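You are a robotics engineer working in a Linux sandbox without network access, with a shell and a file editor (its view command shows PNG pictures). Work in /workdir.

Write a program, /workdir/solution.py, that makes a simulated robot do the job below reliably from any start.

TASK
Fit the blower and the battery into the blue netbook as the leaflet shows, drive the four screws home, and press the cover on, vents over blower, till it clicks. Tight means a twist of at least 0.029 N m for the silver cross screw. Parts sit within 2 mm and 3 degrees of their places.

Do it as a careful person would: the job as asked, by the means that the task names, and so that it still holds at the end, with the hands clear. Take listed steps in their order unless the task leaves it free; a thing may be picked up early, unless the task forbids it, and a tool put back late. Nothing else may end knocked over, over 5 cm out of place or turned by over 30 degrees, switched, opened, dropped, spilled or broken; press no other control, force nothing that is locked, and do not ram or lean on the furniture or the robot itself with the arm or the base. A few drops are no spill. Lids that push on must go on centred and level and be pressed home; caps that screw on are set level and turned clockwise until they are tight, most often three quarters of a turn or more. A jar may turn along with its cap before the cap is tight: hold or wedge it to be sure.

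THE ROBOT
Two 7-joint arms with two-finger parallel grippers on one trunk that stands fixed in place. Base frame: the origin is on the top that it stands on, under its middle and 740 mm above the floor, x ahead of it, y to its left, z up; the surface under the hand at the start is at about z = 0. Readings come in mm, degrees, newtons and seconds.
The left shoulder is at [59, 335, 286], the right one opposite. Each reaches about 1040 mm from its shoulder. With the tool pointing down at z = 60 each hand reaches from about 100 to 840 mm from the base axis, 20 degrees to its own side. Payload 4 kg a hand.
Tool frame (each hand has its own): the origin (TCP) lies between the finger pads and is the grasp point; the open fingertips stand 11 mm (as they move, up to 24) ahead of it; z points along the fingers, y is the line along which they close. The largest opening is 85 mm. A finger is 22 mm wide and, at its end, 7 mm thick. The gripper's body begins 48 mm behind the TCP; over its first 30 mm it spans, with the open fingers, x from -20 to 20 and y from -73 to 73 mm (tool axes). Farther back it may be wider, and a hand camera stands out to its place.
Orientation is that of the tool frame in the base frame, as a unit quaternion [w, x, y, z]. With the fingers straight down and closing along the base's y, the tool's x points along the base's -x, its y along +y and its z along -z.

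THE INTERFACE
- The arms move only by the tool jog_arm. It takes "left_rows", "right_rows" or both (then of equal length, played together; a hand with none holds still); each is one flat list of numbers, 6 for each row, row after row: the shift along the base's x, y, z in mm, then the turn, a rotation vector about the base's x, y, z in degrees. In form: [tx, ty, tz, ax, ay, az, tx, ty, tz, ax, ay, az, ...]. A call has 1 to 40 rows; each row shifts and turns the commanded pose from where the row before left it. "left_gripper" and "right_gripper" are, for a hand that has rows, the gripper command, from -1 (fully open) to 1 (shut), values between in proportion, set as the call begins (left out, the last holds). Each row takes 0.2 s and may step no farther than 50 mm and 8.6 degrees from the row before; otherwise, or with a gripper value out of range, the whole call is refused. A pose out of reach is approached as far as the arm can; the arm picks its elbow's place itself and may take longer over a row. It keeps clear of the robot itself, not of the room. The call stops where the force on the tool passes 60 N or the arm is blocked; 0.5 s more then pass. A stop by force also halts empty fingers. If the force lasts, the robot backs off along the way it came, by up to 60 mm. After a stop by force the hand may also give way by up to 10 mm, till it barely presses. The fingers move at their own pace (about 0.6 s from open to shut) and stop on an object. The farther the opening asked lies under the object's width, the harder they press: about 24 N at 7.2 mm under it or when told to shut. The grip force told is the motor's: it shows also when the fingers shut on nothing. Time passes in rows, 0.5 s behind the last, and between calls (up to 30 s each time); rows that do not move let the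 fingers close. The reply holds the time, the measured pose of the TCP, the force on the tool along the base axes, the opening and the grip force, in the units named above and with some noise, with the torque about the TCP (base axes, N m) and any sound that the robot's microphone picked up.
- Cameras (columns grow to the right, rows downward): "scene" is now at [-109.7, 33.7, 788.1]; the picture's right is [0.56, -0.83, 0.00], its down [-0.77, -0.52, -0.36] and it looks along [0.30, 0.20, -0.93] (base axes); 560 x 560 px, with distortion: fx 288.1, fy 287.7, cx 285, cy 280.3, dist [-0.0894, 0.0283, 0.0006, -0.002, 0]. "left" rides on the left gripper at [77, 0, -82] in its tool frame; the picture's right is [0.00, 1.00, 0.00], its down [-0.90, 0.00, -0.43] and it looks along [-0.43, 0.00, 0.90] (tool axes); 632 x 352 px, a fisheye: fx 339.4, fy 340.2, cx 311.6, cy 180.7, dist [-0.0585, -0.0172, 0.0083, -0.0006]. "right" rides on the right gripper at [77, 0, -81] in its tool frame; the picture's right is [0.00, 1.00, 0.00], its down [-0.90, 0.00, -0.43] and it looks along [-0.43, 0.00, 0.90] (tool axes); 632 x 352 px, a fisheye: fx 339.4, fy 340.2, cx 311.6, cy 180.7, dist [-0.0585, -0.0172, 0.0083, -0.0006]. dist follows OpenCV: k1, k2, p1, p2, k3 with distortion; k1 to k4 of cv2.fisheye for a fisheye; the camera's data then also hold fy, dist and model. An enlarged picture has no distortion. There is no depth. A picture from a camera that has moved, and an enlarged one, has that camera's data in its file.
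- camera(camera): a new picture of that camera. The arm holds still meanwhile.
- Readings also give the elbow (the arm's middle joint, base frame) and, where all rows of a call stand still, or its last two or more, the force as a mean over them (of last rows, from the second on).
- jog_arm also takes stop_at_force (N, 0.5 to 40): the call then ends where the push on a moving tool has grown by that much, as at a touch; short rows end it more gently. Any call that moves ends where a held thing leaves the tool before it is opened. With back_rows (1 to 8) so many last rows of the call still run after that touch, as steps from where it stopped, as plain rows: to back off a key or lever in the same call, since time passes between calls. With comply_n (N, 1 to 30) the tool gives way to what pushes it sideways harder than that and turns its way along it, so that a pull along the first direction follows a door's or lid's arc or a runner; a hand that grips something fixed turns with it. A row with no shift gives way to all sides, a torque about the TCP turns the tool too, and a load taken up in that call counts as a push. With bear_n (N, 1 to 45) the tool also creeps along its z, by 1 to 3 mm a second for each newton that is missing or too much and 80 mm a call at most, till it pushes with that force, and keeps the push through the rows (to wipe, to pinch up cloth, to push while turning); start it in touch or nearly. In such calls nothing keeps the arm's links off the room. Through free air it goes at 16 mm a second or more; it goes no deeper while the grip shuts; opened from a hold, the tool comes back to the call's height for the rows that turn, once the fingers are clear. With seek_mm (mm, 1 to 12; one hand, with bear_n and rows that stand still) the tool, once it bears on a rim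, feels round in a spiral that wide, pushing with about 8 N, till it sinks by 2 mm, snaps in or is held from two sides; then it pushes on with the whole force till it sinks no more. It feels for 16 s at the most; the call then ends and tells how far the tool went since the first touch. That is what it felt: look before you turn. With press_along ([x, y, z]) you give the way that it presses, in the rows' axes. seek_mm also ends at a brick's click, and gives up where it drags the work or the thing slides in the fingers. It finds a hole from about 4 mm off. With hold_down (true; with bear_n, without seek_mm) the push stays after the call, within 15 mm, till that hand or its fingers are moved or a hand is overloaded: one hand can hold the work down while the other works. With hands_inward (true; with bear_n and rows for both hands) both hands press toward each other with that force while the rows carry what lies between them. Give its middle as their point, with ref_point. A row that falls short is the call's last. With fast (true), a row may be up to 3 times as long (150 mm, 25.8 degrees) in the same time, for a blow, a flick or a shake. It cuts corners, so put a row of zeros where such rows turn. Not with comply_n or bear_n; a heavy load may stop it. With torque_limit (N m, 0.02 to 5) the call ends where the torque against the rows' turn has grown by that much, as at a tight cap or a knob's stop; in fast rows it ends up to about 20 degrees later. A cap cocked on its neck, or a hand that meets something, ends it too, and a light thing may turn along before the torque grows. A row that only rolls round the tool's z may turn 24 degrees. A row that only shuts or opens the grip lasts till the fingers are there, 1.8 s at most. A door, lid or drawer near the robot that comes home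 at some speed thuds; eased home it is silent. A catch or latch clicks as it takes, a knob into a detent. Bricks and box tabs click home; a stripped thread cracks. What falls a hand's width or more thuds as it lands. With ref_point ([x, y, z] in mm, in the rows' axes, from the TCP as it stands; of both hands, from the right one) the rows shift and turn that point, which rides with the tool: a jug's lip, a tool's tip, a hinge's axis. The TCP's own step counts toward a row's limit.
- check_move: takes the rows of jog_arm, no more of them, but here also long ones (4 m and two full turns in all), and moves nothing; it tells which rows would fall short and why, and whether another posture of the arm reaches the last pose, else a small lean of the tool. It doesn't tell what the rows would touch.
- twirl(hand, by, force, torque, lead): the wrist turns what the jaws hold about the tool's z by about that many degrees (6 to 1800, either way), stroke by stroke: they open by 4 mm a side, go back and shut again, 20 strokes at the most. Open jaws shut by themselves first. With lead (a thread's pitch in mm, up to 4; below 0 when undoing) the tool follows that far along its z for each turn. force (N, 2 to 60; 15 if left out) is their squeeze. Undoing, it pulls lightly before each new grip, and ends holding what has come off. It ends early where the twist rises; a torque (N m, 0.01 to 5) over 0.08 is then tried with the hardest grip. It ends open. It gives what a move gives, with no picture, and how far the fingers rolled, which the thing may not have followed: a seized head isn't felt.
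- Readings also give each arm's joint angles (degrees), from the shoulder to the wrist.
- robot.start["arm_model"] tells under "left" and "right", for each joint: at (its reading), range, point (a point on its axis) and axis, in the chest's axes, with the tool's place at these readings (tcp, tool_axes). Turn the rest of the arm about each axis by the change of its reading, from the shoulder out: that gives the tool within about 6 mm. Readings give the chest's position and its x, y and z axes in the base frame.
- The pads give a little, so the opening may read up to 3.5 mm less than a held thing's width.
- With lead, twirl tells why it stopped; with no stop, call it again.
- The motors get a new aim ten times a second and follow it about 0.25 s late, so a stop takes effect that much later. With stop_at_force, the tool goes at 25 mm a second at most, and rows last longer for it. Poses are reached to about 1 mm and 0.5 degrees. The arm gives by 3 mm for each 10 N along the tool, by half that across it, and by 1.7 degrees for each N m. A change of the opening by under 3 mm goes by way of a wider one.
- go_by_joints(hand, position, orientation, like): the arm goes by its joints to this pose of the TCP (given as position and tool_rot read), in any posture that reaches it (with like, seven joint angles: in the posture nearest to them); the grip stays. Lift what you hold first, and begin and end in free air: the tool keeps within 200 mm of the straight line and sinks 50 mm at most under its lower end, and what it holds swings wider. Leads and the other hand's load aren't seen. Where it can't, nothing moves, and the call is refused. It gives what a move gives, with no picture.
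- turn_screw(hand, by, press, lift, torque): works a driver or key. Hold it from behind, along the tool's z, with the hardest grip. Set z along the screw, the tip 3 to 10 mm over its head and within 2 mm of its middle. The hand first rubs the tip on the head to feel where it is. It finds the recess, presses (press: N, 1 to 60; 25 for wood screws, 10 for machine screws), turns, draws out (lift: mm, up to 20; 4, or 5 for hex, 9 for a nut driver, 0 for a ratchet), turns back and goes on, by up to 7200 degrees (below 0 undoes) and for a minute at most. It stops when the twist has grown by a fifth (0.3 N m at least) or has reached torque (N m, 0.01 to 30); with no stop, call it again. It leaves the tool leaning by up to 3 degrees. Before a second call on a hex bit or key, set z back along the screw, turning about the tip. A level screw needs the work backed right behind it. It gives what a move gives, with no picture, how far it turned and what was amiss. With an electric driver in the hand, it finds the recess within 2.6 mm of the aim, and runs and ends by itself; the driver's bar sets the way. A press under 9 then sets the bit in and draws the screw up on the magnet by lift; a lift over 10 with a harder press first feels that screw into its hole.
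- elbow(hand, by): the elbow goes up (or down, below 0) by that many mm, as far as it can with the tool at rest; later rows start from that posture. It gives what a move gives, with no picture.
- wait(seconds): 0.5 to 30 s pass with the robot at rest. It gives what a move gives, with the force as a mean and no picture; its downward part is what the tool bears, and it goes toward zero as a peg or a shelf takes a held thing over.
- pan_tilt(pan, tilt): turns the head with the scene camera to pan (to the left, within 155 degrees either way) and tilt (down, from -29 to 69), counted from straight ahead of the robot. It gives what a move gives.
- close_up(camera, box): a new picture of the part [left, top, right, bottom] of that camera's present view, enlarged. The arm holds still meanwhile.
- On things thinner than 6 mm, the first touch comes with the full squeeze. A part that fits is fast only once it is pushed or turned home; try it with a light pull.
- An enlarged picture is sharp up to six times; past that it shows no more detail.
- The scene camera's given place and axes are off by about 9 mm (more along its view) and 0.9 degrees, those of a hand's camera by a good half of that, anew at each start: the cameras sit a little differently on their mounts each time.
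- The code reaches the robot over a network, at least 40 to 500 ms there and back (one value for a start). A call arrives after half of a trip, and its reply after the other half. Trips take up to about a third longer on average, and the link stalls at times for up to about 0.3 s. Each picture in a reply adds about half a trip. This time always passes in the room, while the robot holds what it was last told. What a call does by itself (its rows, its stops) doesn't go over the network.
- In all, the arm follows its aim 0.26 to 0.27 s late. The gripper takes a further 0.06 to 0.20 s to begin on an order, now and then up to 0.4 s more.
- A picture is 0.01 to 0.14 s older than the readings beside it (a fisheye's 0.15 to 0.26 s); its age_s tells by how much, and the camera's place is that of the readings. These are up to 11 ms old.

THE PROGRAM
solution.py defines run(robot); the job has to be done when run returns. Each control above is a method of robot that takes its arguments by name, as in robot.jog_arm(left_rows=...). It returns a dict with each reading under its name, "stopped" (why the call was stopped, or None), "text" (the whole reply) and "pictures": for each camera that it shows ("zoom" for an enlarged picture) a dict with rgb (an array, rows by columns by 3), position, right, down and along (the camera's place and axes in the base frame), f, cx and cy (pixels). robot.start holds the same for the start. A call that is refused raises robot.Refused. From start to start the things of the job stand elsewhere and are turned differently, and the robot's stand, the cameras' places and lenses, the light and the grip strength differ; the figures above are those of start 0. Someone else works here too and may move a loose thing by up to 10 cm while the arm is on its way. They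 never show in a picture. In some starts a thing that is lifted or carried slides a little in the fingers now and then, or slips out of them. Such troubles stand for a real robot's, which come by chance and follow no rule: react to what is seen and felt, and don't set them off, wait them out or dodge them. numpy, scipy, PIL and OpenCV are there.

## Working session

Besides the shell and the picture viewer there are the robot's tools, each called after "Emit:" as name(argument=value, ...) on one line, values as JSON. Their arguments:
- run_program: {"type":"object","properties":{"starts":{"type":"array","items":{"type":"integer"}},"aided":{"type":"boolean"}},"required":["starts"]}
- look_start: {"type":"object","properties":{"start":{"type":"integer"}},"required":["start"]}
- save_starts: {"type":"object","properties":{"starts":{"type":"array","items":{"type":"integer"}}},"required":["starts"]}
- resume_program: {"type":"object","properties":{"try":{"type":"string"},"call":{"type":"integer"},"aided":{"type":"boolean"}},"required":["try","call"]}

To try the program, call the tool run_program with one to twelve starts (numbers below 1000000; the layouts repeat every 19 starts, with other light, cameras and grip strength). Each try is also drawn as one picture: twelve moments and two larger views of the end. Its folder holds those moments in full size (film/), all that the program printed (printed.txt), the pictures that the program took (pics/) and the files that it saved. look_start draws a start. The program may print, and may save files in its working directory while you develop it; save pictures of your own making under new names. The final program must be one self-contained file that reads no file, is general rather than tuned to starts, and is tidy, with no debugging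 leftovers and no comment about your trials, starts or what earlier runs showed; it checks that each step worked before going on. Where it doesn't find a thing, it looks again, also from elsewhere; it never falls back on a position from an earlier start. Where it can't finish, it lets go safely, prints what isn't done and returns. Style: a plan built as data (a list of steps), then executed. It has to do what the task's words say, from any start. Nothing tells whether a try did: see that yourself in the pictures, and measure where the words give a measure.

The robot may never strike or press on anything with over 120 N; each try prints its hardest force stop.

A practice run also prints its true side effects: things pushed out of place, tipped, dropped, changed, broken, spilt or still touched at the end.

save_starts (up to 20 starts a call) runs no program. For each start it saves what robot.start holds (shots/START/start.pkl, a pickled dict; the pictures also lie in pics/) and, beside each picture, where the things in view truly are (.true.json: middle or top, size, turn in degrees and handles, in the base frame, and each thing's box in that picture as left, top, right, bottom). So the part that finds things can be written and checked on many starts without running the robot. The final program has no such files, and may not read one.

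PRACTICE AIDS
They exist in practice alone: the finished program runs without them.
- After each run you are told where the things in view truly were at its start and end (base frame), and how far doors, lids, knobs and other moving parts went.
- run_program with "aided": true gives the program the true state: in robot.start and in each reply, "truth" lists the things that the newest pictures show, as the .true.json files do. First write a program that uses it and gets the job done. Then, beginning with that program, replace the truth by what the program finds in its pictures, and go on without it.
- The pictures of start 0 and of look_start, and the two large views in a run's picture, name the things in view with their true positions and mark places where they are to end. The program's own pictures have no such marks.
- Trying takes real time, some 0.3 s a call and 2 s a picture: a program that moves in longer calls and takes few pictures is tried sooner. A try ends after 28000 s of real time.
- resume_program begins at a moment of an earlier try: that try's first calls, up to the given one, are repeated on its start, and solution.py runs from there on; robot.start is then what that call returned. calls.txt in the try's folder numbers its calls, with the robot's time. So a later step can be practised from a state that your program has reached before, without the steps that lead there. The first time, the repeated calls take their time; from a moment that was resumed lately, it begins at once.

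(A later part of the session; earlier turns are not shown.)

```bash
cd /workdir && cat dev/hooks.py && cat src/j_plan.py
```

```text
# ======== development hooks ========
import pickle as _pk, time as _time, traceback as _tb, os as _os, sys as _sys
LOG=[]; TAG=['']; TRUTH=[None]; CALLS=[]; WALL={}; FIT=[None]
_T0=_time.time()
_look=Camera.look
def _logged(self,point,radius,at_load=False):
    v=_look(self,point,radius,at_load)
    if v is not None:
        d=dict(rgb=cv2.imencode('.png',v.rgb.astype(np.uint8))[1].tobytes(),f=v.f,centre=v.centre,carrier=v.carrier,aim=v.aim,mount=v.mount.copy(),
               clear=cv2.imencode('.png',v.clear)[1].tobytes(),cam=self.name,t=self.link.now['t'],point=np.array(point,float),radius=radius,
               tag=TAG[0]+':'+'<'.join(_sys._getframe(i).f_code.co_name for i in (2,3,4)),truth=TRUTH[0],call=len(CALLS))
        if self.name!='scene':
            d.update(tool=self.pose,opening=self.opening)
            if FIT[0] and FIT[0].held: d['held']=(FIT[0].held.thing.name,FIT[0].held.grip)
        LOG.append(d); v.index=len(LOG)-1
    return v
Camera.look=_logged
_call=Link.call; _SEEN={}
def _called(self,control,**a):
    t=_time.time(); r=_call(self,control,**a); w=WALL.setdefault(control,[0,0]); w[0]+=1; w[1]+=_time.time()-t
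    if r.get('truth'):
        TRUTH[0]=r['truth']
        for t in r['truth']:
            seen=_SEEN.setdefault(t['name'],[]); c=np.array(t['centre'])
            if not any(length(c-o)<3 and abs(t.get('tilt',0)-tl)<8 for o,tl in seen):
                if len(CALLS)>45 and not (FIT[0].held and FIT[0].held.thing.name.split()[0] in t['name'] and length(FIT[0].held_pose[:2,3]-c[:2])<25): say('   TRUE',t['name'],t['centre'],t['yaw'],t.get('tilt'),'(first)' if not seen else '')
                seen.append((c,t.get('tilt',0)))
    CALLS.append((control,{k:np.array(v) if isinstance(v,np.ndarray) else v for k,v in a.items()},{k:v for k,v in r.items() if k not in('pictures','truth','arm_model')},TAG[0]))
    for l in r['text'].splitlines():
        if any(k in l for k in('heard','leant','left the tool','blocked')): say('   !!',control,l[:150])
    return r
Link.call=_called
_OUT=open('trace.txt','w',buffering=1)
def say(*a): print(f'[{len(CALLS)} p{len(LOG)} t{CALLS and FIT[0].link.now["t"] or 0:.0f}]',*a,file=_OUT)
def show(T): return np.round(np.r_[T[:3,3],yaw_of(T),tilt_of(T)],1).tolist()
def brief(x):
    if isinstance(x,Fit): return f'Fit({show(x.pose)} {x.score:.2f} {x.shown:.2f})'
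    if isinstance(x,Sighting): return f'Head({show(x.pose)[:3]} {x.ring:.2f} {x.cross:.2f})'
    if isinstance(x,Grasp): return f'Grasp({x.hand.side} {show(x.hold@inverse(DOWN))} {x.posture.round().tolist()} {x.score:.0f})'
    if isinstance(x,Driving): return f'Driving({brief(x.stance)} {x.stroke})'
    if isinstance(x,Stance) and x.posture is None: return 'Stance(None)'
    if isinstance(x,Stance): return f'Stance({show(x.pose@inverse(DOWN))} {None if x.posture is None else x.posture.round().tolist()} {x.score:.0f})'
    if isinstance(x,(Thing,)): return x.name
    if isinstance(x,Hand): return x.side
    if isinstance(x,View): return f'p{x.index}'
    if isinstance(x,Model): return [k for k,v in globals().items() if v is x][0]
    if isinstance(x,np.ndarray): return str(show(x)) if x.shape==(4,4) else str(np.round(x,1).tolist())
    if isinstance(x,(list,tuple)): return '['+' '.join(brief(y) for y in x[:6])+']'
    if isinstance(x,(float,np.floating)): return f'{x:.2f}'
    return str(x)
_depth=[0]
def watch(owner,name,args=9,inner=False):
    f=owner[name] if isinstance(owner,dict) else getattr(owner,name)
    def g(*a,**k):
        quiet=_depth[0]>0; _depth[0]+=not inner
        try: r=f(*a,**k)
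        finally: _depth[0]-=not inner
        b=a if isinstance(owner,dict) else a[1:]
        if not quiet: say(' ',name,*[brief(x) for x in b[:args]],'->',brief(r))
        return r
    if isinstance(owner,dict): owner[name]=g
    else: setattr(owner,name,g)
for _n,_k in (('search',2),('fit_lying',2),('measure',2),('screw_heads',2),('specks',0)): watch(globals(),_n,_k)
for _n,_k in (('best_grasp',1),('driving',2),('free_place',1)): watch(Fitter,_n,_k)
for _n,_k in (('feel',2),('take',1),('hold',2),('use',1)): watch(Fitter,_n,_k,True)
_jog=Hand.jog
def _jogged(self,rows,**o):
    r=_jog(self,rows,**o)
    if 'bear_n' in o or self.side+'_gripper' in o or (o.get('stop_at_force')==4 and r['stopped']):
        h=FIT[0].held
        say('  jog',{k:v for k,v in o.items() if k!='ref_point'},show(FIT[0].held_pose if h else self.pose),'j3,7',self.posture[[2,6]].round().tolist(),'open',self.opening,r[self.side+'_contact_force'],r[self.side+'_torque'],(r['stopped'] or '')[:60])
    return r
Hand.jog=_jogged
_cmd=Hand.command
def _cmded(self,control,**a):
    r=_cmd(self,control,**a)
    if control=='turn_screw':
        h=FIT[0].held; say('  turn',a['by'],'->',r.get('turned'),r['stopped'],show(FIT[0].held_pose),self.posture.round().tolist(),'open',self.opening)
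    return r
Hand.command=_cmded
def snapshot(f):
    return dict(call=len(CALLS),start={k:v for k,v in _START[0].items() if k!='truth'},room={k:[tuple(b) if isinstance(b,Box) else dict(taken=np.packbits(b.taken),tall=np.packbits(b.tall),shape=b.taken.shape) for b in v] for k,v in f.room.items()},
        mounts={k:c.mount.copy() for k,c in {**f.hands,'scene':f.head}.items()},cal={k:h.calibrated for k,h in f.hands.items()},
        things={k:(t.pose,t.seat) for k,t in f.things.items()},screws=[(s.name,s.pose) for s in f.screws],hand=f.hand and f.hand.side,
        held=f.held and (f.held.thing.name,f.held.grip),plain={k:v for k,v in f.__dict__.items() if isinstance(v,(bool,int,float,set))} | dict(heights=list(f.heights)))
_START=[None]
def _unbox(b):
    if not isinstance(b,dict): return Box(*b)
    t=Terrain.__new__(Terrain); un=lambda a:np.unpackbits(a)[:np.prod(b['shape'])].reshape(b['shape'])>0
    t.chart=Chart([],Terrain.LOW,Terrain.HIGH,0,Terrain.SCALE); t.tall=un(b['tall']); t.mark(un(b['taken'])); return t
def restore(robot,S):
    now=robot.start; robot.start=S['start']; f=Fitter(robot); f.link.now=now
    f.room.clear(); f.room.update({k:[_unbox(b) for b in v] for k,v in S['room'].items()})
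    for k,c in {**f.hands,'scene':f.head}.items(): c.mount[:]=S['mounts'][k]
    for k,h in f.hands.items(): h.calibrated=S['cal'][k]
    for k,t in f.things.items(): t.pose,t.seat=S['things'][k]
    for n,p in S['screws']: s=new_screw(0); s.name=n; s.pose=p; f.screws.append(s)
    f.numbers=itertools.count(50); f.hand=f.hands.get(S['hand']); f.__dict__.update(S['plain'])
    if S['held']: f.hold(f.things[S['held'][0]],S['held'][1])
    return f
STATES={}
_make_plan=make_plan; _run=run; _Fitter=Fitter
RESUME=None; ONLY=None
def make_plan(f):
    FIT[0]=f
    def wrap(i,step):
        def action(*a):
            TAG[0]=str(i); STATES.setdefault(i,snapshot(f)); say('STEP',i,step.words)
            try: return step.action(*a)
            except Exception as e:
                say('TROUBLE',repr(e),'at',' < '.join(x.name for x in _tb.extract_tb(e.__traceback__)[::-1] if x.name not in('g','action'))); raise
        return step._replace(action=action)
    return [wrap(i,s) for i,s in enumerate(_make_plan(f)) if ONLY is None or i in ONLY]
def run(robot):
    global Fitter
    TRUTH[0]=robot.start.get('truth'); _START[0]=robot.start
    if RESUME:
        S=_pk.load(open(f'/workdir/runs/{RESUME[0]}/states.pkl','rb'))[RESUME[1]]; _START[0]=S['start']; f=restore(robot,S); Fitter=lambda robot: f
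    try: _run(robot)
    except Exception as e:
        say('CRASH',_tb.format_exc()); print('CRASH',repr(e)[:100])
    finally:
        say('END wall',round(_time.time()-_T0),'cpu',round(_time.process_time()),{k:(n,round(t)) for k,(n,t) in WALL.items()})
        _pk.dump((LOG,CALLS),open('log.pkl','wb')); _pk.dump(STATES,open('states.pkl','wb'))

# ---------------------------------------------------------------- the plan

Step = namedtuple("Step", "words action arguments")
ATTEMPTS = 5


def make_plan(fitter):
    return [Step("look at the table", fitter.look_round, ()),
            Step("fit the blower", fitter.fit_part, (fitter.blower,)),
            Step("fit the battery", fitter.fit_part, (fitter.battery,)),
            *[Step(f"stand a screw in hole {index + 1}", fitter.set_screw, (index,)) for index in range(4)],
            *[Step(f"drive the screw in hole {index + 1} home", fitter.drive_screw, (index,)) for index in range(4)],
            Step("put the screwdriver back", fitter.stow_driver, ()),
            Step("press the cover on", fitter.fit_cover, ()),
            Step("take the hands away", fitter.park, ())]


def attempt(fitter, step):
    """Do a step, trying again after trouble. Gives the last trouble, or None if the step is done."""
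    last = None
    for _ in range(ATTEMPTS):
        try:
            step.action(*step.arguments)
            return None
        except Trouble as trouble:
            last = trouble
            with contextlib.suppress(Trouble):
                fitter.recover()
    return last


def run(robot):
    fitter = Fitter(robot)
    plan = make_plan(fitter)
    for index, step in enumerate(plan):
        trouble = attempt(fitter, step)
        if trouble:
            with contextlib.suppress(Trouble):
                fitter.give_up()
            print(f"Stopped because {trouble}. Not done: " + "; ".join(step.words for step in plan[index:]) + ".")
            return
    print("All steps are done.")
```

Emit:
run_program(starts=[101,102,103,104,105,106,108,110,111,116,118,3], aided=true)

```text
start 101: the program ran to its end; ended at 888 s after 512 calls; force stops 0; side effects: none; picture: runs/038_start101/film.png
truly, at the start (base frame, mm): netbook blower middle [243.0, -72.0, 4.0], turned -146.0 degrees; flat netbook battery middle [250.0, 78.0, 17.0], turned 0.0 degrees; silver cross screw middle [72.0, 105.0, 6.0], turned -47.0 degrees; silver cross screw middle [64.0, -89.0, 6.0], turned 179.0 degrees; silver cross screw middle [89.0, -116.0, 6.0], turned -48.0 degrees; silver cross screw middle [65.0, 218.0, 6.0], turned 98.0 degrees; blue netbook cover middle [105.0, 659.0, 22.0], turned 15.0 degrees; green cross screwdriver middle [336.0, -53.0, 70.0], turned -87.0 degrees; screwdriver foot middle [335.0, -53.0, 20.0], turned -87.0 degrees; battery rest middle [250.0, 71.0, 6.0], turned 0.0 degrees; leaflet middle [512.0, 262.0, 133.0], turned -91.0 degrees; screw rail middle [150.0, -35.0, 9.0], turned -90.0 degrees; new case fan middle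 [170.0, -200.0, 5.0], turned -90.0 degrees; blue netbook middle [235.0, 300.0, 13.0], turned -90.0 degrees; cover rest middle [125.0, 582.0, 10.0], turned 116.0 degrees
truly, at the end (base frame, mm): netbook blower middle [277.0, 385.0, 14.0], turned -90.0 degrees; flat netbook battery middle [191.0, 300.0, 15.0], turned -90.0 degrees; silver cross screw middle [80.0, 100.0, 6.0], turned -46.0 degrees; silver cross screw middle [176.0, 409.0, 20.0], turned 164.0 degrees; blue netbook cover middle [105.0, 659.0, 22.0], turned 15.0 degrees
Stopped because the screw doesn't find its hole. Not done: stand a screw in hole 1; stand a screw in hole 2; stand a screw in hole 3; stand a screw in hole 4; drive the screw in hole 1 home; drive the screw in hole 2 home; drive the screw in hole 3 home; drive the screw in hole 4 home; put the screwdriver back; press the cover on; take the hands away.

start 102: the program ran to its end; ended at 1124 s after 748 calls; force stops 0; side effects: none; picture: runs/038_start102/film.png
truly, at the start (base frame, mm): netbook blower middle [274.0, -62.0, 4.0], turned -69.0 degrees; flat netbook battery middle [292.0, 101.0, 17.0], turned 3.0 degrees; silver cross screw middle [148.0, -191.0, 6.0], turned -155.0 degrees; silver cross screw middle [139.0, 288.0, 6.0], turned 70.0 degrees; silver cross screw middle [157.0, 255.0, 6.0], turned 145.0 degrees; blue netbook cover middle [150.0, 629.0, 23.0], turned 58.0 degrees; green cross screwdriver middle [382.0, -16.0, 70.0], turned -91.0 degrees; leaflet middle [543.0, 325.0, 133.0], turned -93.0 degrees; screwdriver foot middle [381.0, -16.0, 20.0], turned -91.0 degrees; battery rest middle [292.0, 94.0, 6.0], turned 3.0 degrees; screw rail middle [200.0, -35.0, 9.0], turned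 -90.0 degrees; blue netbook middle [285.0, 300.0, 13.0], turned -90.0 degrees; new case fan middle [220.0, -200.0, 5.0], turned -90.0 degrees
truly, at the end (base frame, mm): flat netbook battery middle [242.0, 301.0, 15.0], turned -90.0 degrees; silver cross screw middle [225.0, 407.0, 21.0], turned 56.0 degrees; silver cross screw middle [268.0, 360.0, 21.0], turned 101.0 degrees; blue netbook cover middle [150.0, 629.0, 23.0], turned 58.0 degrees; knurled thumb screw middle [206.0, -429.0, 63.0], turned -90.0 degrees; mini computer lid middle [265.0, -370.0, 63.0], turned -90.0 degrees; mini computer middle [265.0, -370.0, 29.0], turned -90.0 degrees
Stopped because the left arm has no free way. Not done: stand a screw in hole 4; drive the screw in hole 1 home; drive the screw in hole 2 home; drive the screw in hole 3 home; drive the screw in hole 4 home; put the screwdriver back; press the cover on; take the hands away.

start 103: the program ran to its end; ended at 1263 s after 933 calls; force stops 0; side effects: none; picture: runs/038_start103/film.png
truly, at the start (base frame, mm): netbook blower middle [319.0, -76.0, 4.0], turned -86.0 degrees; flat netbook battery middle [288.0, 90.0, 17.0], turned -2.0 degrees; silver cross screw middle [33.0, -94.0, 6.0], turned 172.0 degrees; silver cross screw middle [418.0, -94.0, 6.0], turned 48.0 degrees; silver cross screw middle [21.0, 171.0, 6.0], turned 132.0 degrees; silver cross screw middle [147.0, 110.0, 6.0], turned -129.0 degrees; blue netbook cover middle [212.0, 687.0, 23.0], turned 86.0 degrees; green cross screwdriver middle [485.0, -5.0, 70.0], turned -120.0 degrees; leaflet middle [567.0, 349.0, 133.0], turned -101.0 degrees; screwdriver foot middle [484.0, -5.0, 20.0], turned -120.0 degrees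; battery rest middle [287.0, 83.0, 6.0], turned -2.0 degrees; screw rail middle [200.0, -35.0, 9.0], turned -90.0 degrees; blue netbook middle [285.0, 300.0, 13.0], turned -90.0 degrees; new case fan middle [220.0, -200.0, 5.0], turned -90.0 degrees
truly, at the end (base frame, mm): netbook blower middle [328.0, 385.0, 14.0], turned -90.0 degrees; flat netbook battery middle [242.0, 300.0, 15.0], turned -90.0 degrees; silver cross screw middle [267.0, 360.0, 21.0], turned 47.0 degrees; silver cross screw middle [224.0, 407.0, 21.0], turned 155.0 degrees; blue netbook cover middle [212.0, 687.0, 23.0], turned 86.0 degrees
Stopped because no loose screw is in sight. Not done: stand a screw in hole 4; drive the screw in hole 1 home; drive the screw in hole 2 home; drive the screw in hole 3 home; drive the screw in hole 4 home; put the screwdriver back; press the cover on; take the hands away.

start 104: the program ran to its end; ended at 1741 s after 928 calls; force stops 0; side effects: none; picture: runs/038_start104/film.png
truly, at the start (base frame, mm): netbook blower middle [332.0, -416.0, 4.0], turned -170.0 degrees; flat netbook battery middle [290.0, -208.0, 17.0], turned 0.0 degrees; silver cross screw middle [293.0, -290.0, 6.0], turned 127.0 degrees; silver cross screw middle [130.0, -159.0, 6.0], turned -174.0 degrees; silver cross screw middle [348.0, -266.0, 6.0], turned -69.0 degrees; silver cross screw middle [219.0, -442.0, 6.0], turned -132.0 degrees; blue netbook cover middle [317.0, 408.0, 22.0], turned -33.0 degrees; leaflet middle [536.0, -69.0, 133.0], turned -92.0 degrees; green cross screwdriver middle [384.0, -334.0, 70.0], turned -86.0 degrees; screwdriver foot middle [383.0, -334.0, 20.0], turned -86.0 degrees; screw rail middle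 [200.0, -335.0, 9.0], turned -90.0 degrees; blue netbook middle [285.0, 0.0, 13.0], turned -90.0 degrees; new case fan middle [220.0, -500.0, 5.0], turned -90.0 degrees
truly, at the end (base frame, mm): netbook blower middle [328.0, 88.0, 14.0], turned -90.0 degrees; flat netbook battery middle [242.0, 3.0, 15.0], turned -90.0 degrees; silver cross screw middle [268.0, -57.0, 16.0], turned 98.0 degrees; silver cross screw middle [268.0, 63.0, 16.0], turned -87.0 degrees; silver cross screw middle [225.0, -104.0, 16.0], turned -121.0 degrees; blue netbook cover middle [285.0, 2.0, 28.0], turned -90.0 degrees
All steps are done.

start 105: the program ran to its end; ended at 1402 s after 779 calls; force stops 0; side effects: none; picture: runs/038_start105/film.png
truly, at the start (base frame, mm): netbook blower middle [280.0, -166.0, 4.0], turned -112.0 degrees; flat netbook battery middle [310.0, -14.0, 17.0], turned -2.0 degrees; silver cross screw middle [140.0, -233.0, 6.0], turned -142.0 degrees; silver cross screw middle [145.0, 137.0, 6.0], turned -123.0 degrees; silver cross screw middle [101.0, 13.0, 6.0], turned -18.0 degrees; silver cross screw middle [28.0, 132.0, 6.0], turned -69.0 degrees; blue netbook cover middle [288.0, 483.0, 22.0], turned -167.0 degrees; green cross screwdriver middle [392.0, -143.0, 70.0], turned -73.0 degrees; leaflet middle [583.0, 167.0, 133.0], turned -96.0 degrees; screwdriver foot middle [391.0, -143.0, 20.0], turned -73.0 degrees; blue netbook middle [285.0, 200.0, 13.0], turned -90.0 degrees; battery rest middle [310.0, -21.0, 6.0], turned -2.0 degrees; cover rest middle [320.0, 551.0, 10.0], turned 101.0 degrees; screw rail middle [200.0, -135.0, 9.0], turned -90.0 degrees
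truly, at the end (base frame, mm): netbook blower middle [329.0, 288.0, 14.0], turned -90.0 degrees; flat netbook battery middle [243.0, 203.0, 15.0], turned -90.0 degrees; silver cross screw middle [225.0, 309.0, 16.0], turned 156.0 degrees; silver cross screw middle [226.0, 95.0, 16.0], turned -54.0 degrees; blue netbook cover middle [286.0, 203.0, 26.0], turned -90.0 degrees
All steps are done.

start 106: the program ran to its end; ended at 1562 s after 901 calls; force stops 0; side effects: none; picture: runs/038_start106/film.png
truly, at the start (base frame, mm): netbook blower middle [236.0, -112.0, 4.0], turned 178.0 degrees; flat netbook battery middle [220.0, -20.0, 17.0], turned -2.0 degrees; silver cross screw middle [307.0, -188.0, 6.0], turned 29.0 degrees; silver cross screw middle [97.0, 78.0, 6.0], turned -174.0 degrees; silver cross screw middle [225.0, -190.0, 6.0], turned -124.0 degrees; silver cross screw middle [259.0, -194.0, 6.0], turned 154.0 degrees; blue netbook cover middle [284.0, 574.0, 23.0], turned 74.0 degrees; green cross screwdriver middle [403.0, -119.0, 70.0], turned -113.0 degrees; screwdriver foot middle [403.0, -119.0, 20.0], turned -113.0 degrees; leaflet middle [482.0, 154.0, 133.0], turned -86.0 degrees; battery rest middle [220.0, -27.0, 6.0], turned -2.0 degrees; screw rail middle [150.0, -135.0, 9.0], turned -90.0 degrees; blue netbook middle [235.0, 200.0, 13.0], turned -90.0 degrees; new case fan middle [170.0, -300.0, 5.0], turned -90.0 degrees; leaflet middle [429.0, -500.0, 133.0], turned -90.0 degrees
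truly, at the end (base frame, mm): netbook blower middle [276.0, 285.0, 14.0], turned -90.0 degrees; flat netbook battery middle [189.0, 201.0, 15.0], turned -90.0 degrees; blue netbook cover middle [233.0, 201.0, 26.0], turned -90.0 degrees
All steps are done.

start 108: the program ran to its end; ended at 1521 s after 822 calls; force stops 0; side effects: none; picture: runs/038_start108/film.png
truly, at the start (base frame, mm): netbook blower middle [46.0, -99.0, 4.0], turned 17.0 degrees; flat netbook battery middle [240.0, -258.0, 17.0], turned 0.0 degrees; silver cross screw middle [221.0, -372.0, 6.0], turned 117.0 degrees; silver cross screw middle [66.0, -106.0, 14.0], turned -100.0 degrees; silver cross screw middle [194.0, -444.0, 6.0], turned -3.0 degrees; blue netbook cover middle [300.0, 289.0, 23.0], turned -153.0 degrees; green cross screwdriver middle [351.0, -342.0, 70.0], turned -92.0 degrees; leaflet middle [493.0, -153.0, 133.0], turned -90.0 degrees; screwdriver foot middle [350.0, -342.0, 20.0], turned -92.0 degrees; leaflet middle [429.0, -750.0, 133.0], turned -90.0 degrees; blue netbook middle [235.0, -50.0, 13.0], turned -90.0 degrees; new case fan middle [170.0, -550.0, 5.0], turned -90.0 degrees; mini computer lid middle [215.0, -720.0, 63.0], turned -90.0 degrees; screw rail middle [150.0, -385.0, 9.0], turned -90.0 degrees; battery rest middle [240.0, -265.0, 6.0], turned 0.0 degrees; cover rest middle [355.0, 231.0, 10.0], turned 105.0 degrees
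truly, at the end (base frame, mm): netbook blower middle [281.0, 35.0, 14.0], turned -88.0 degrees; flat netbook battery middle [196.0, -52.0, 15.0], turned -89.0 degrees; silver cross screw middle [221.0, 8.0, 16.0], turned 88.0 degrees; silver cross screw middle [177.0, 54.0, 16.0], turned -112.0 degrees; silver cross screw middle [182.0, -160.0, 17.0], turned -136.0 degrees; blue netbook cover middle [300.0, 289.0, 23.0], turned -153.0 degrees
solution.py:595: RuntimeWarning: overflow encountered in multiply
  self.layers = [(self.SCALE * cv2.distanceTransform(np.uint8(~mask), cv2.DIST_L2, 5), height)
Stopped because go_by_joints was refused: it found no way there; nothing moved. Not done: drive the screw in hole 4 home; put the screwdriver back; press the cover on; take the hands away.

start 110: the program ran to its end; ended at 1304 s after 676 calls; force stops 0; side effects: none; picture: runs/038_start110/film.png
truly, at the start (base frame, mm): netbook blower middle [241.0, 69.0, 4.0], turned 56.0 degrees; flat netbook battery middle [238.0, 230.0, 17.0], turned -1.0 degrees; silver cross screw middle [104.0, 154.0, 6.0], turned 103.0 degrees; silver cross screw middle [229.0, 139.0, 6.0], turned -122.0 degrees; silver cross screw middle [21.0, 231.0, 6.0], turned 95.0 degrees; blue netbook cover middle [98.0, 770.0, 22.0], turned -154.0 degrees; leaflet middle [514.0, 465.0, 133.0], turned -87.0 degrees; green cross screwdriver middle [381.0, 130.0, 70.0], turned -103.0 degrees; screwdriver foot middle [380.0, 131.0, 20.0], turned -103.0 degrees; blue netbook middle [235.0, 450.0, 13.0], turned -90.0 degrees; battery rest middle [238.0, 223.0, 6.0], turned -1.0 degrees; screw rail middle [150.0, 115.0, 9.0], turned -90.0 degrees; new case fan middle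 [170.0, -50.0, 5.0], turned -90.0 degrees; leaflet middle [429.0, -250.0, 133.0], turned -90.0 degrees; mini computer lid middle [215.0, -220.0, 63.0], turned -90.0 degrees; mini computer middle [215.0, -220.0, 29.0], turned -90.0 degrees
truly, at the end (base frame, mm): netbook blower middle [259.0, 557.0, 14.0], turned -99.0 degrees; flat netbook battery middle [160.0, 488.0, 15.0], turned -99.0 degrees; silver cross screw middle [176.0, 424.0, 20.0], turned -127.0 degrees; blue netbook cover middle [98.0, 770.0, 22.0], turned -154.0 degrees
Stopped because the screwdriver has slid in the fingers. Not done: drive the screw in hole 3 home; drive the screw in hole 4 home; put the screwdriver back; press the cover on; take the hands away.

start 111: the program ran to its end; ended at 384 s after 166 calls; force stops 0; side effects: none; picture: runs/038_start111/film.png
truly, at the start (base frame, mm): netbook blower middle [238.0, 30.0, 4.0], turned -90.0 degrees; flat netbook battery middle [256.0, 136.0, 17.0], turned 1.0 degrees; silver cross screw middle [272.0, -25.0, 6.0], turned 26.0 degrees; silver cross screw middle [86.0, -129.0, 6.0], turned 19.0 degrees; silver cross screw middle [112.0, 93.0, 6.0], turned 154.0 degrees; silver cross screw middle [243.0, 18.0, 14.0], turned 37.0 degrees; blue netbook cover middle [197.0, 724.0, 23.0], turned -133.0 degrees; green cross screwdriver middle [353.0, 35.0, 70.0], turned -118.0 degrees; screwdriver foot middle [353.0, 36.0, 20.0], turned -118.0 degrees; leaflet middle [526.0, 354.0, 133.0], turned -83.0 degrees; screw rail middle [150.0, 15.0, 9.0], turned -90.0 degrees; blue netbook middle [235.0, 350.0, 13.0], turned -90.0 degrees; new case fan middle [170.0, -150.0, 5.0], turned -90.0 degrees;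 leaflet middle [429.0, -350.0, 133.0], turned -90.0 degrees; mini computer lid middle [215.0, -320.0, 63.0], turned -90.0 degrees; mini computer middle [215.0, -320.0, 29.0], turned -90.0 degrees
truly, at the end (base frame, mm): netbook blower middle [278.0, 435.0, 14.0], turned -90.0 degrees; flat netbook battery middle [460.0, -34.0, 5.0], turned 1.0 degrees; silver cross screw middle [272.0, -25.0, 6.0], turned 26.0 degrees; silver cross screw middle [86.0, -129.0, 6.0], turned 19.0 degrees; silver cross screw middle [112.0, 93.0, 6.0], turned 154.0 degrees; silver cross screw middle [220.0, -40.0, 6.0], turned 37.0 degrees; blue netbook cover middle [197.0, 724.0, 23.0], turned -133.0 degrees
Stopped because go_by_joints was refused: it found no way there; nothing moved. Not done: fit the battery; stand a screw in hole 1; stand a screw in hole 2; stand a screw in hole 3; stand a screw in hole 4; drive the screw in hole 1 home; drive the screw in hole 2 home; drive the screw in hole 3 home; drive the screw in hole 4 home; put the screwdriver back; press the cover on; take the hands away.

start 116: the program ran to its end; ended at 263 s after 145 calls; force stops 0; side effects: none; picture: runs/038_start116/film.png
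truly, at the start (base frame, mm): netbook blower middle [225.0, -68.0, 4.0], turned -92.0 degrees; flat netbook battery middle [222.0, 42.0, 17.0], turned -8.0 degrees; silver cross screw middle [93.0, 152.0, 6.0], turned -7.0 degrees; silver cross screw middle [-1.0, 182.0, 6.0], turned 128.0 degrees; silver cross screw middle [90.0, 190.0, 6.0], turned 1.0 degrees; blue netbook cover middle [198.0, 558.0, 23.0], turned -4.0 degrees; green cross screwdriver middle [333.0, -89.0, 70.0], turned -85.0 degrees; screwdriver foot middle [332.0, -89.0, 20.0], turned -85.0 degrees; battery rest middle [221.0, 35.0, 6.0], turned -8.0 degrees; leaflet middle [499.0, 293.0, 133.0], turned -93.0 degrees; screw rail middle [150.0, -85.0, 9.0], turned -90.0 degrees; blue netbook middle [235.0, 250.0, 13.0], turned -90.0 degrees; cover rest middle [237.0, 556.0, 10.0], turned 68.0 degrees; new case fan middle [170.0, -250.0, 5.0], turned -90.0 degrees
truly, at the end (base frame, mm): netbook blower middle [279.0, 336.0, 14.0], turned -90.0 degrees; flat netbook battery middle [191.0, 251.0, 15.0], turned -90.0 degrees; silver cross screw middle [93.0, 152.0, 6.0], turned -7.0 degrees; silver cross screw middle [-1.0, 182.0, 6.0], turned 128.0 degrees; silver cross screw middle [81.0, 100.0, 6.0], turned 105.0 degrees; silver cross screw middle [387.0, 0.0, 6.0], turned 149.0 degrees; blue netbook cover middle [198.0, 558.0, 23.0], turned -4.0 degrees
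Stopped because go_by_joints was refused: it found no way there; nothing moved. Not done: stand a screw in hole 1; stand a screw in hole 2; stand a screw in hole 3; stand a screw in hole 4; drive the screw in hole 1 home; drive the screw in hole 2 home; drive the screw in hole 3 home; drive the screw in hole 4 home; put the screwdriver back; press the cover on; take the hands away.

start 118: the program ran to its end; ended at 557 s after 426 calls; force stops 0; side effects: none; picture: runs/038_start118/film.png
truly, at the start (base frame, mm): netbook blower middle [253.0, -38.0, 4.0], turned -118.0 degrees; flat netbook battery middle [253.0, 126.0, 17.0], turned 2.0 degrees; silver cross screw middle [100.0, -38.0, 6.0], turned 155.0 degrees; silver cross screw middle [5.0, 183.0, 6.0], turned 79.0 degrees; silver cross screw middle [241.0, -38.0, 14.0], turned 20.0 degrees; silver cross screw middle [245.0, 34.0, 6.0], turned 67.0 degrees; blue netbook cover middle [169.0, 724.0, 22.0], turned 150.0 degrees; green cross screwdriver middle [348.0, 27.0, 70.0], turned -92.0 degrees; screwdriver foot middle [347.0, 27.0, 20.0], turned -92.0 degrees; battery rest middle [253.0, 119.0, 6.0], turned 2.0 degrees; screw rail middle [150.0, 15.0, 9.0], turned -90.0 degrees; leaflet middle [532.0, 298.0, 133.0], turned -88.0 degrees; new case fan middle [170.0, -150.0, 5.0], turned -90.0 degrees; blue netbook middle [235.0, 350.0, 13.0], turned -90.0 degrees; leaflet middle [429.0, -350.0, 133.0], turned -90.0 degrees; mini computer lid middle [215.0, -320.0, 63.0], turned -90.0 degrees
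truly, at the end (base frame, mm): netbook blower middle [440.0, -41.0, 4.0], turned -119.0 degrees; flat netbook battery middle [253.0, 126.0, 17.0], turned 2.0 degrees; silver cross screw middle [100.0, -38.0, 6.0], turned 155.0 degrees; silver cross screw middle [5.0, 183.0, 6.0], turned 79.0 degrees; silver cross screw middle [220.0, -100.0, 6.0], turned -10.0 degrees; silver cross screw middle [245.0, 34.0, 6.0], turned 67.0 degrees; blue netbook cover middle [169.0, 724.0, 22.0], turned 150.0 degrees
Stopped because the blower doesn't go into its bay. Not done: fit the blower; fit the battery; stand a screw in hole 1; stand a screw in hole 2; stand a screw in hole 3; stand a screw in hole 4; drive the screw in hole 1 home; drive the screw in hole 2 home; drive the screw in hole 3 home; drive the screw in hole 4 home; put the screwdriver back; press the cover on; take the hands away.

start 3: the program ran to its end; ended at 1196 s after 877 calls; force stops 0; side effects: none; picture: runs/038_start3/film.png
truly, at the start (base frame, mm): netbook blower middle [315.0, -371.0, 4.0], turned 19.0 degrees; flat netbook battery middle [242.0, -154.0, 17.0], turned -2.0 degrees; silver cross screw middle [78.0, -205.0, 6.0], turned -175.0 degrees; silver cross screw middle [100.0, -46.0, 6.0], turned 157.0 degrees; silver cross screw middle [206.0, -261.0, 6.0], turned 149.0 degrees; blue netbook cover middle [371.0, 415.0, 23.0], turned 71.0 degrees; leaflet middle [521.0, 10.0, 133.0], turned -80.0 degrees; green cross screwdriver middle [322.0, -265.0, 70.0], turned -113.0 degrees; screwdriver foot middle [322.0, -265.0, 20.0], turned -113.0 degrees; blue netbook middle [235.0, 50.0, 13.0], turned -90.0 degrees; leaflet middle [429.0, -650.0, 133.0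], turned -90.0 degrees; screw rail middle [150.0, -285.0, 9.0], turned -90.0 degrees; new case fan middle [170.0, -450.0, 5.0], turned -90.0 degrees; mini computer lid middle [215.0, -620.0, 63.0], turned -90.0 degrees
truly, at the end (base frame, mm): netbook blower middle [280.0, 134.0, 14.0], turned -90.0 degrees; flat netbook battery middle [194.0, 49.0, 15.0], turned -90.0 degrees; silver cross screw middle [217.0, 7.0, 16.0], turned -170.0 degrees; blue netbook cover middle [371.0, 415.0, 23.0], turned 71.0 degrees
Stopped because no loose screw is in sight. Not done: stand a screw in hole 4; drive the screw in hole 1 home; drive the screw in hole 2 home; drive the screw in hole 3 home; drive the screw in hole 4 home; put the screwdriver back; press the cover on; take the hands away.
```

```bash
cd /workdir && for s in 101 102 103 104 105 106 108 110 111 116 118 3; do echo "=== $s"; grep -E "TROUBLE|CRASH|TRUE|!!|END" runs/038_start$s/trace.txt | grep -v "(first)" | cut -c1-200 | head -32; done
```

```text
=== 101
[146 p39 t320] TROUBLE Trouble("the battery doesn't sit in its place") at check_seated < fit_part
[162 p41 t343]    !! go_by_joints stopped (right hand): the held thing left the tool; the commanded pose is now the measured one
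[162 p41 t343] TROUBLE Slipped('the held thing slipped out of the fingers') at command < _cmded < hop < travel < approach < carry < bring < fit_part
[218 p51 t450]    !! jog_arm stopped in row 2 (right hand): the held thing left the tool; the commanded pose is now the measured one
[218 p51 t450] TROUBLE Slipped('the held thing slipped out of the fingers') at command < _cmded < jog < _jogged < touch < feel < set_screw
[312 p61 t603] TROUBLE Trouble("the screw doesn't find its hole") at set_screw
[372 p63 t688] TROUBLE Trouble("the screw doesn't find its hole") at set_screw
[437 p65 t778] TROUBLE Trouble("the screw doesn't find its hole") at set_screw
[501 p67 t865] TROUBLE Trouble("the screw doesn't find its hole") at set_screw
[512 p67 t888] END wall 1064 cpu 73 {'go_by_joints': (298, 494), 'pan_tilt': (1, 1), 'camera': (1, 1), 'close_up': (67, 113), 'wait': (38, 33), 'jog_arm': (107, 289)}
=== 102
[82 p32 t160]    TRUE leaflet [479.0, -400.0, 133.0] -90.0 0 
[243 p56 t445] TROUBLE Slipped('the held thing slipped out of the fingers') at command < _cmded < hop < travel < approach < carry < set_screw
[438 p150 t699] TROUBLE Trouble('no loose screw is in sight') at pick_screw < set_screw
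[561 p214 t853] TROUBLE Trouble('no loose screw is in sight') at pick_screw < set_screw
[748 p296 t1122] TROUBLE Trouble('the left arm has no free way') at route < travel < park < use < pick < pick_screw < set_screw
[748 p296 t1122] TROUBLE Trouble('the left arm has no free way') at route < travel < park < use < pick < pick_screw < set_screw
[748 p296 t1122] END wall 1940 cpu 93 {'go_by_joints': (290, 789), 'pan_tilt': (1, 1), 'camera': (1, 1), 'close_up': (296, 846), 'wait': (125, 100), 'jog_arm': (35, 64)}
=== 103
[78 p31 t142]    TRUE leaflet [479.0, -400.0, 133.0] -90.0 0 
[92 p33 t172]    TRUE netbook blower [414.0, 316.0, 5.0] -93.0 3 
[93 p33 t172]    !! go_by_joints heard: thud
[93 p33 t172]    !! go_by_joints stopped (left hand): the held thing left the tool; the commanded pose is now the measured one
[93 p33 t172] TROUBLE Slipped('the held thing slipped out of the fingers') at command < _cmded < hop < travel < approach < carry < bring < fit_part
[113 p37 t210]    TRUE netbook blower [357.0, 358.0, 23.0] -91.0 13 
[114 p37 t210]    !! go_by_joints stopped (left hand): the held thing left the tool; the commanded pose is now the measured one
[114 p37 t210] TROUBLE Slipped('the held thing slipped out of the fingers') at command < _cmded < hop < travel < approach < carry < bring < fit_part
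[228 p53 t415]    !! go_by_joints heard: thud
[228 p53 t415] TROUBLE Slipped('the held thing slipped out of the fingers') at command < _cmded < hop < travel < approach < carry < set_screw
[435 p133 t704] TROUBLE Trouble('no loose screw is in sight') at pick_screw < set_screw
[507 p173 t779] TROUBLE Trouble('no loose screw is in sight') at pick_screw < set_screw
[579 p213 t850] TROUBLE Trouble('no loose screw is in sight') at pick_screw < set_screw
[774 p301 t1100] TROUBLE Trouble('no loose screw is in sight') at pick_screw < set_screw
[931 p387 t1258] TROUBLE Trouble('no loose screw is in sight') at pick_screw < set_screw
[933 p387 t1263] END wall 2106 cpu 94 {'go_by_joints': (361, 820), 'pan_tilt': (1, 1), 'camera': (1, 1), 'close_up': (387, 941), 'wait': (141, 139), 'jog_arm': (42, 70)}
=== 104
[61 p26 t123]    TRUE leaflet [479.0, -700.0, 133.0] -90.0 0 
[323 p72 t560]    TRUE silver cross screw [225.0, 108.0, 18.0] 6.0 0 
[430 p89 t778]    TRUE silver cross screw [268.0, 61.0, 18.0] 174.0 0 
[435 p90 t785] TROUBLE Trouble('the screwdriver has slid in the fingers') at aim_at_screw < drive_screw
[511 p104 t929]    TRUE silver cross screw [268.0, -58.0, 20.0] -14.0 0 
[590 p116 t1115]    TRUE silver cross screw [268.0, -58.0, 17.0] -143.0 0 
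[603 p118 t1148]    TRUE flat netbook battery [242.0, 3.0, 15.0] -90.0 0 
[640 p123 t1236] TROUBLE Trouble("the screw doesn't get tight") at drive_screw
[723 p138 t1388]    TRUE silver cross screw [225.0, -105.0, 18.0] 171.0 0 
[728 p139 t1396] TROUBLE Trouble('the screwdriver has slid in the fingers') at aim_at_screw < drive_screw
[755 p145 t1446]    TRUE blue netbook [285.0, 3.0, 13.0] -90.0 0 
[857 p151 t1604] TROUBLE Trouble("the screwdriver doesn't go into its foot") at stow_driver
[920 p162 t1728]    !! jog_arm heard: snap
[922 p162 t1730]    !! jog_arm heard: pop
[928 p163 t1740] END wall 2666 cpu 76 {'go_by_joints': (406, 626), 'pan_tilt': (1, 0), 'camera': (1, 1), 'close_up': (163, 414), 'wait': (128, 128), 'jog_arm': (229, 1386)}
=== 105
[63 p27 t112]    TRUE leaflet [479.0, -500.0, 133.0] -90.0 0 
[331 p77 t530]    TRUE silver cross screw [225.0, 308.0, 18.0] 34.0 0 
[439 p94 t743]    TRUE silver cross screw [268.0, 261.0, 18.0] 98.0 0 
[544 p111 t953]    TRUE silver cross screw [269.0, 142.0, 18.0] 95.0 0 
[641 p126 t1144]    TRUE netbook blower [329.0, 288.0, 14.0] -90.0 0 
[641 p126 t1144]    TRUE flat netbook battery [243.0, 203.0, 15.0] -90.0 0 
[653 p128 t1172]    TRUE silver cross screw [226.0, 95.0, 18.0] -175.0 0 
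[685 p133 t1245]    TRUE blue netbook [286.0, 203.0, 13.0] -90.0 0 
[771 p146 t1389]    !! jog_arm heard: snap
[779 p147 t1402] END wall 2465 cpu 56 {'go_by_joints': (316, 609), 'pan_tilt': (1, 1), 'camera': (1, 1), 'close_up': (147, 416), 'wait': (113, 134), 'jog_arm': (201, 1210)}
=== 106
[205 p54 t318]    TRUE flat netbook battery [189.0, 199.0, 15.0] -90.0 0 
[234 p59 t354]    TRUE netbook blower [276.0, 283.0, 14.0] -90.0 0 
[308 p71 t490]    TRUE blue netbook [232.0, 199.0, 13.0] -90.0 0 
[314 p72 t504]    TRUE silver cross screw [173.0, 306.0, 18.0] 56.0 0 
[404 p86 t677]    TRUE silver cross screw [216.0, 260.0, 19.0] -121.0 0 
[465 p95 t807]    TRUE silver cross screw [216.0, 260.0, 16.0] -152.0 0 
[530 p106 t928]    TRUE silver cross screw [215.0, 140.0, 18.0] 56.0 0 
[640 p123 t1146]    TRUE silver cross screw [172.0, 94.0, 18.0] -123.0 0 
[769 p132 t1335] TROUBLE Trouble("the screwdriver doesn't go into its foot") at stow_driver
[832 p134 t1409] TROUBLE Trouble("the screwdriver doesn't go into its foot") at stow_driver
[892 p145 t1547]    !! jog_arm heard: snap
[901 p146 t1562] END wall 2555 cpu 82 {'go_by_joints': (407, 648), 'pan_tilt': (1, 1), 'camera': (1, 1), 'close_up': (146, 504), 'wait': (114, 148), 'jog_arm': (232, 1115)}
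=== 108
[119 p36 t221]    TRUE netbook blower [46.0, -99.0, 7.0] 17.0 7 
[359 p74 t640]    TRUE silver cross screw [174.0, 57.0, 18.0] 106.0 0 
[474 p92 t859]    TRUE silver cross screw [218.0, 11.0, 18.0] 1.0 0 
[581 p109 t1071]    TRUE silver cross screw [218.0, -109.0, 18.0] -103.0 0 
[705 p128 t1318]    TRUE silver cross screw [175.0, -156.0, 18.0] 155.0 0 
[718 p130 t1344] TROUBLE Stuck('go_by_joints was refused: it found no way there; nothing moved') at call < _called < command < _cmded < hop < nudge < drive_screw
[734 p134 t1372] TROUBLE Stuck('go_by_joints was refused: it found no way there; nothing moved') at call < _called < command < _cmded < hop < nudge < drive_screw
[737 p134 t1383]    TRUE silver cross screw [220.0, -110.0, 16.0] -36.0 0 
[750 p138 t1400] TROUBLE Stuck('go_by_joints was refused: it found no way there; nothing moved') at call < _called < command < _cmded < hop < nudge < drive_screw
[750 p138 t1405]    TRUE silver cross screw [219.0, 9.0, 16.0] 87.0 0 
[750 p138 t1405]    TRUE silver cross screw [176.0, 55.0, 16.0] -112.0 0 
[750 p138 t1405]    TRUE silver cross screw [179.0, -159.0, 18.0] 146.0 0 
[765 p142 t1428]    TRUE flat netbook battery [195.0, -51.0, 15.0] -89.0 0 
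[765 p142 t1428]    TRUE blue netbook [238.0, -51.0, 13.0] -89.0 0 
[766 p142 t1428] TROUBLE Stuck('go_by_joints was refused: it found no way there; nothing moved') at call < _called < command < _cmded < hop < nudge < drive_screw
[772 p142 t1441]    TRUE silver cross screw [223.0, -111.0, 16.0] -36.0 0 
[791 p147 t1472] TROUBLE Stuck('go_by_joints was refused: it found no way there; nothing moved') at call < _called < command < _cmded < hop < nudge < drive_screw
[791 p147 t1477]    TRUE silver cross screw [182.0, -160.0, 17.0] -136.0 0 
[816 p149 t1521] END wall 2447 cpu 69 {'go_by_joints': (353, 615), 'pan_tilt': (1, 1), 'camera': (1, 1), 'close_up': (149, 405), 'wait': (116, 185), 'jog_arm': (196, 1112)}
=== 110
[82 p31 t174]    TRUE leaflet [429.0, -250.0, 133.0] -90.0 0 
[305 p61 t592]    TRUE green cross screwdriver [381.0, 136.0, 70.0] -102.0 1 
[305 p61 t592]    TRUE screwdriver foot [379.0, 136.0, 20.0] -102.0 0 
[346 p68 t678]    TRUE silver cross screw [174.0, 557.0, 19.0] 10.0 0 
[406 p77 t817]    TRUE silver cross screw [174.0, 557.0, 16.0] -38.0 0 
[473 p88 t951]    TRUE silver cross screw [217.0, 510.0, 18.0] 82.0 0 
[557 p101 t1120] TROUBLE Trouble('the screwdriver has slid in the fingers') at aim_at_screw < drive_screw
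[574 p105 t1146]    TRUE netbook blower [271.0, 537.0, 14.0] -92.0 0 
[574 p105 t1146]    TRUE flat netbook battery [181.0, 456.0, 15.0] -92.0 0 
[574 p105 t1146]    TRUE silver cross screw [160.0, 349.0, 21.0] 57.0 0 
[574 p105 t1146]    TRUE silver cross screw [205.0, 394.0, 20.0] 110.0 0 
[574 p105 t1146]    TRUE silver cross screw [210.0, 514.0, 16.0] 147.0 0 
[574 p105 t1146]    TRUE blue netbook [224.0, 453.0, 13.0] -92.0 0 
[584 p106 t1159] TROUBLE Trouble('the screwdriver has slid in the fingers') at aim_at_screw < drive_screw
[588 p107 t1167]    TRUE green cross screwdriver [210.0, 408.0, 219.0] 150.0 26 
[590 p107 t1168]    TRUE silver cross screw [169.0, 563.0, 16.0] -49.0 0 
[606 p112 t1192]    TRUE netbook blower [258.0, 556.0, 14.0] -99.0 0 
[606 p112 t1192]    TRUE flat netbook battery [160.0, 487.0, 15.0] -99.0 0 
[606 p112 t1192]    TRUE silver cross screw [126.0, 383.0, 21.0] 50.0 0 
[606 p112 t1192]    TRUE silver cross screw [176.0, 423.0, 20.0] 44.0 0 
[606 p112 t1192]    TRUE silver cross screw [195.0, 541.0, 16.0] 140.0 0 
[606 p112 t1192]    TRUE blue netbook [203.0, 479.0, 13.0] -99.0 0 
[616 p113 t1205] TROUBLE Trouble('the screwdriver has slid in the fingers') at aim_at_screw < drive_screw
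[620 p114 t1212]    TRUE green cross screwdriver [202.0, 412.0, 221.0] 151.0 34 
[622 p114 t1213]    TRUE silver cross screw [161.0, 594.0, 16.0] -56.0 0 
[623 p115 t1216]    TRUE green cross screwdriver [192.0, 433.0, 222.0] 166.0 34 
[656 p122 t1267] TROUBLE Trouble('the screwdriver has slid in the fingers') at check_driver < aim_at_screw < drive_screw
[661 p124 t1272] TROUBLE Trouble('the screwdriver has slid in the fingers') at check_driver < drive_screw
[672 p126 t1297]    TRUE green cross screwdriver [364.0, 83.0, 11.0] 145.0 90 
[673 p126 t1297]    !! jog_arm heard: thud
[676 p126 t1304] END wall 2180 cpu 62 {'go_by_joints': (308, 573), 'pan_tilt': (1, 2), 'camera': (1, 1), 'close_up': (126, 346), 'wait': (94, 104), 'jog_arm': (146, 1042)}
=== 111
[149 p40 t354] TROUBLE Stuck('go_by_joints was refused: it found no way there; nothing moved') at call < _called < command < _cmded < hop < travel < approach < carry < bring < fit_part
[150 p40 t356] TROUBLE Stuck('go_by_joints was refused: it found no way there; nothing moved') at call < _called < command < _cmded < hop < travel < approach < carry < bring < fit_part
[151 p40 t358] TROUBLE Stuck('go_by_joints was refused: it found no way there; nothing moved') at call < _called < command < _cmded < hop < travel < approach < carry < bring < fit_part
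[152 p40 t360] TROUBLE Stuck('go_by_joints was refused: it found no way there; nothing moved') at call < _called < command < _cmded < hop < travel < approach < carry < bring < fit_part
[152 p40 t360] TROUBLE Stuck('go_by_joints was refused: it found no way there; nothing moved') at call < _called < command < _cmded < hop < travel < approach < carry < bring < fit_part
[161 p40 t384] END wall 407 cpu 49 {'go_by_joints': (84, 188), 'pan_tilt': (1, 1), 'camera': (1, 1), 'close_up': (40, 71), 'wait': (19, 16), 'jog_arm': (16, 30)}
=== 116
[131 p36 t238] TROUBLE Stuck('go_by_joints was refused: it found no way there; nothing moved') at call < _called < command < _cmded < hop < travel < approach < carry < set_screw
[131 p36 t238] TROUBLE Stuck('go_by_joints was refused: it found no way there; nothing moved') at call < _called < command < _cmded < hop < travel < approach < carry < set_screw
[131 p36 t238] TROUBLE Stuck('go_by_joints was refused: it found no way there; nothing moved') at call < _called < command < _cmded < hop < travel < approach < carry < set_screw
[131 p36 t238] TROUBLE Stuck('go_by_joints was refused: it found no way there; nothing moved') at call < _called < command < _cmded < hop < travel < approach < carry < set_screw
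[131 p36 t238] TROUBLE Stuck('go_by_joints was refused: it found no way there; nothing moved') at call < _called < command < _cmded < hop < travel < approach < carry < set_screw
[140 p36 t263] END wall 329 cpu 38 {'go_by_joints': (69, 134), 'pan_tilt': (1, 2), 'camera': (1, 1), 'close_up': (36, 54), 'wait': (16, 13), 'jog_arm': (17, 30)}
=== 118
[110 p36 t191]    TRUE netbook blower [253.0, -38.0, 7.0] -119.0 8 
[175 p37 t268] TROUBLE Trouble("the blower doesn't go into its bay") at fit_part
[233 p38 t332] TROUBLE Trouble("the blower doesn't go into its bay") at fit_part
[293 p39 t398] TROUBLE Trouble("the blower doesn't go into its bay") at fit_part
[353 p40 t466] TROUBLE Trouble("the blower doesn't go into its bay") at fit_part
[412 p41 t532] TROUBLE Trouble("the blower doesn't go into its bay") at fit_part
[426 p41 t557] END wall 636 cpu 39 {'go_by_joints': (268, 283), 'pan_tilt': (1, 1), 'camera': (1, 2), 'close_up': (41, 77), 'wait': (20, 16), 'jog_arm': (95, 155)}
=== 3
[72 p28 t131]    TRUE netbook blower [314.0, -371.0, 7.0] 18.0 8 
[75 p28 t139]    TRUE netbook blower [358.0, -321.0, 4.0] 11.0 0 
[76 p28 t139]    !! go_by_joints heard: thud
[76 p28 t139]    !! go_by_joints stopped (right hand): the held thing left the tool; the commanded pose is now the measured one
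[76 p28 t139] TROUBLE Slipped('the held thing slipped out of the fingers') at command < _cmded < hop < travel < approach < carry < bring < fit_part
[235 p57 t426] TROUBLE Slipped('the held thing slipped out of the fingers') at command < _cmded < jog < _jogged < touch < feel < set_screw
[235 p57 t427]    TRUE silver cross screw [220.0, -12.0, 24.0] 158.0 31 
[236 p57 t428]    TRUE silver cross screw [220.0, -9.0, 21.0] -178.0 62 
[429 p126 t670] TROUBLE Trouble('no loose screw is in sight') at pick_screw < set_screw
[534 p178 t788] TROUBLE Trouble('no loose screw is in sight') at pick_screw < set_screw
[665 p242 t952] TROUBLE Trouble('no loose screw is in sight') at pick_screw < set_screw
[770 p294 t1070] TROUBLE Trouble('no loose screw is in sight') at pick_screw < set_screw
[875 p346 t1190] TROUBLE Trouble('no loose screw is in sight') at pick_screw < set_screw
[877 p346 t1196] END wall 2050 cpu 88 {'go_by_joints': (353, 870), 'pan_tilt': (1, 1), 'camera': (1, 1), 'close_up': (346, 845), 'wait': (129, 92), 'jog_arm': (47, 91)}
```

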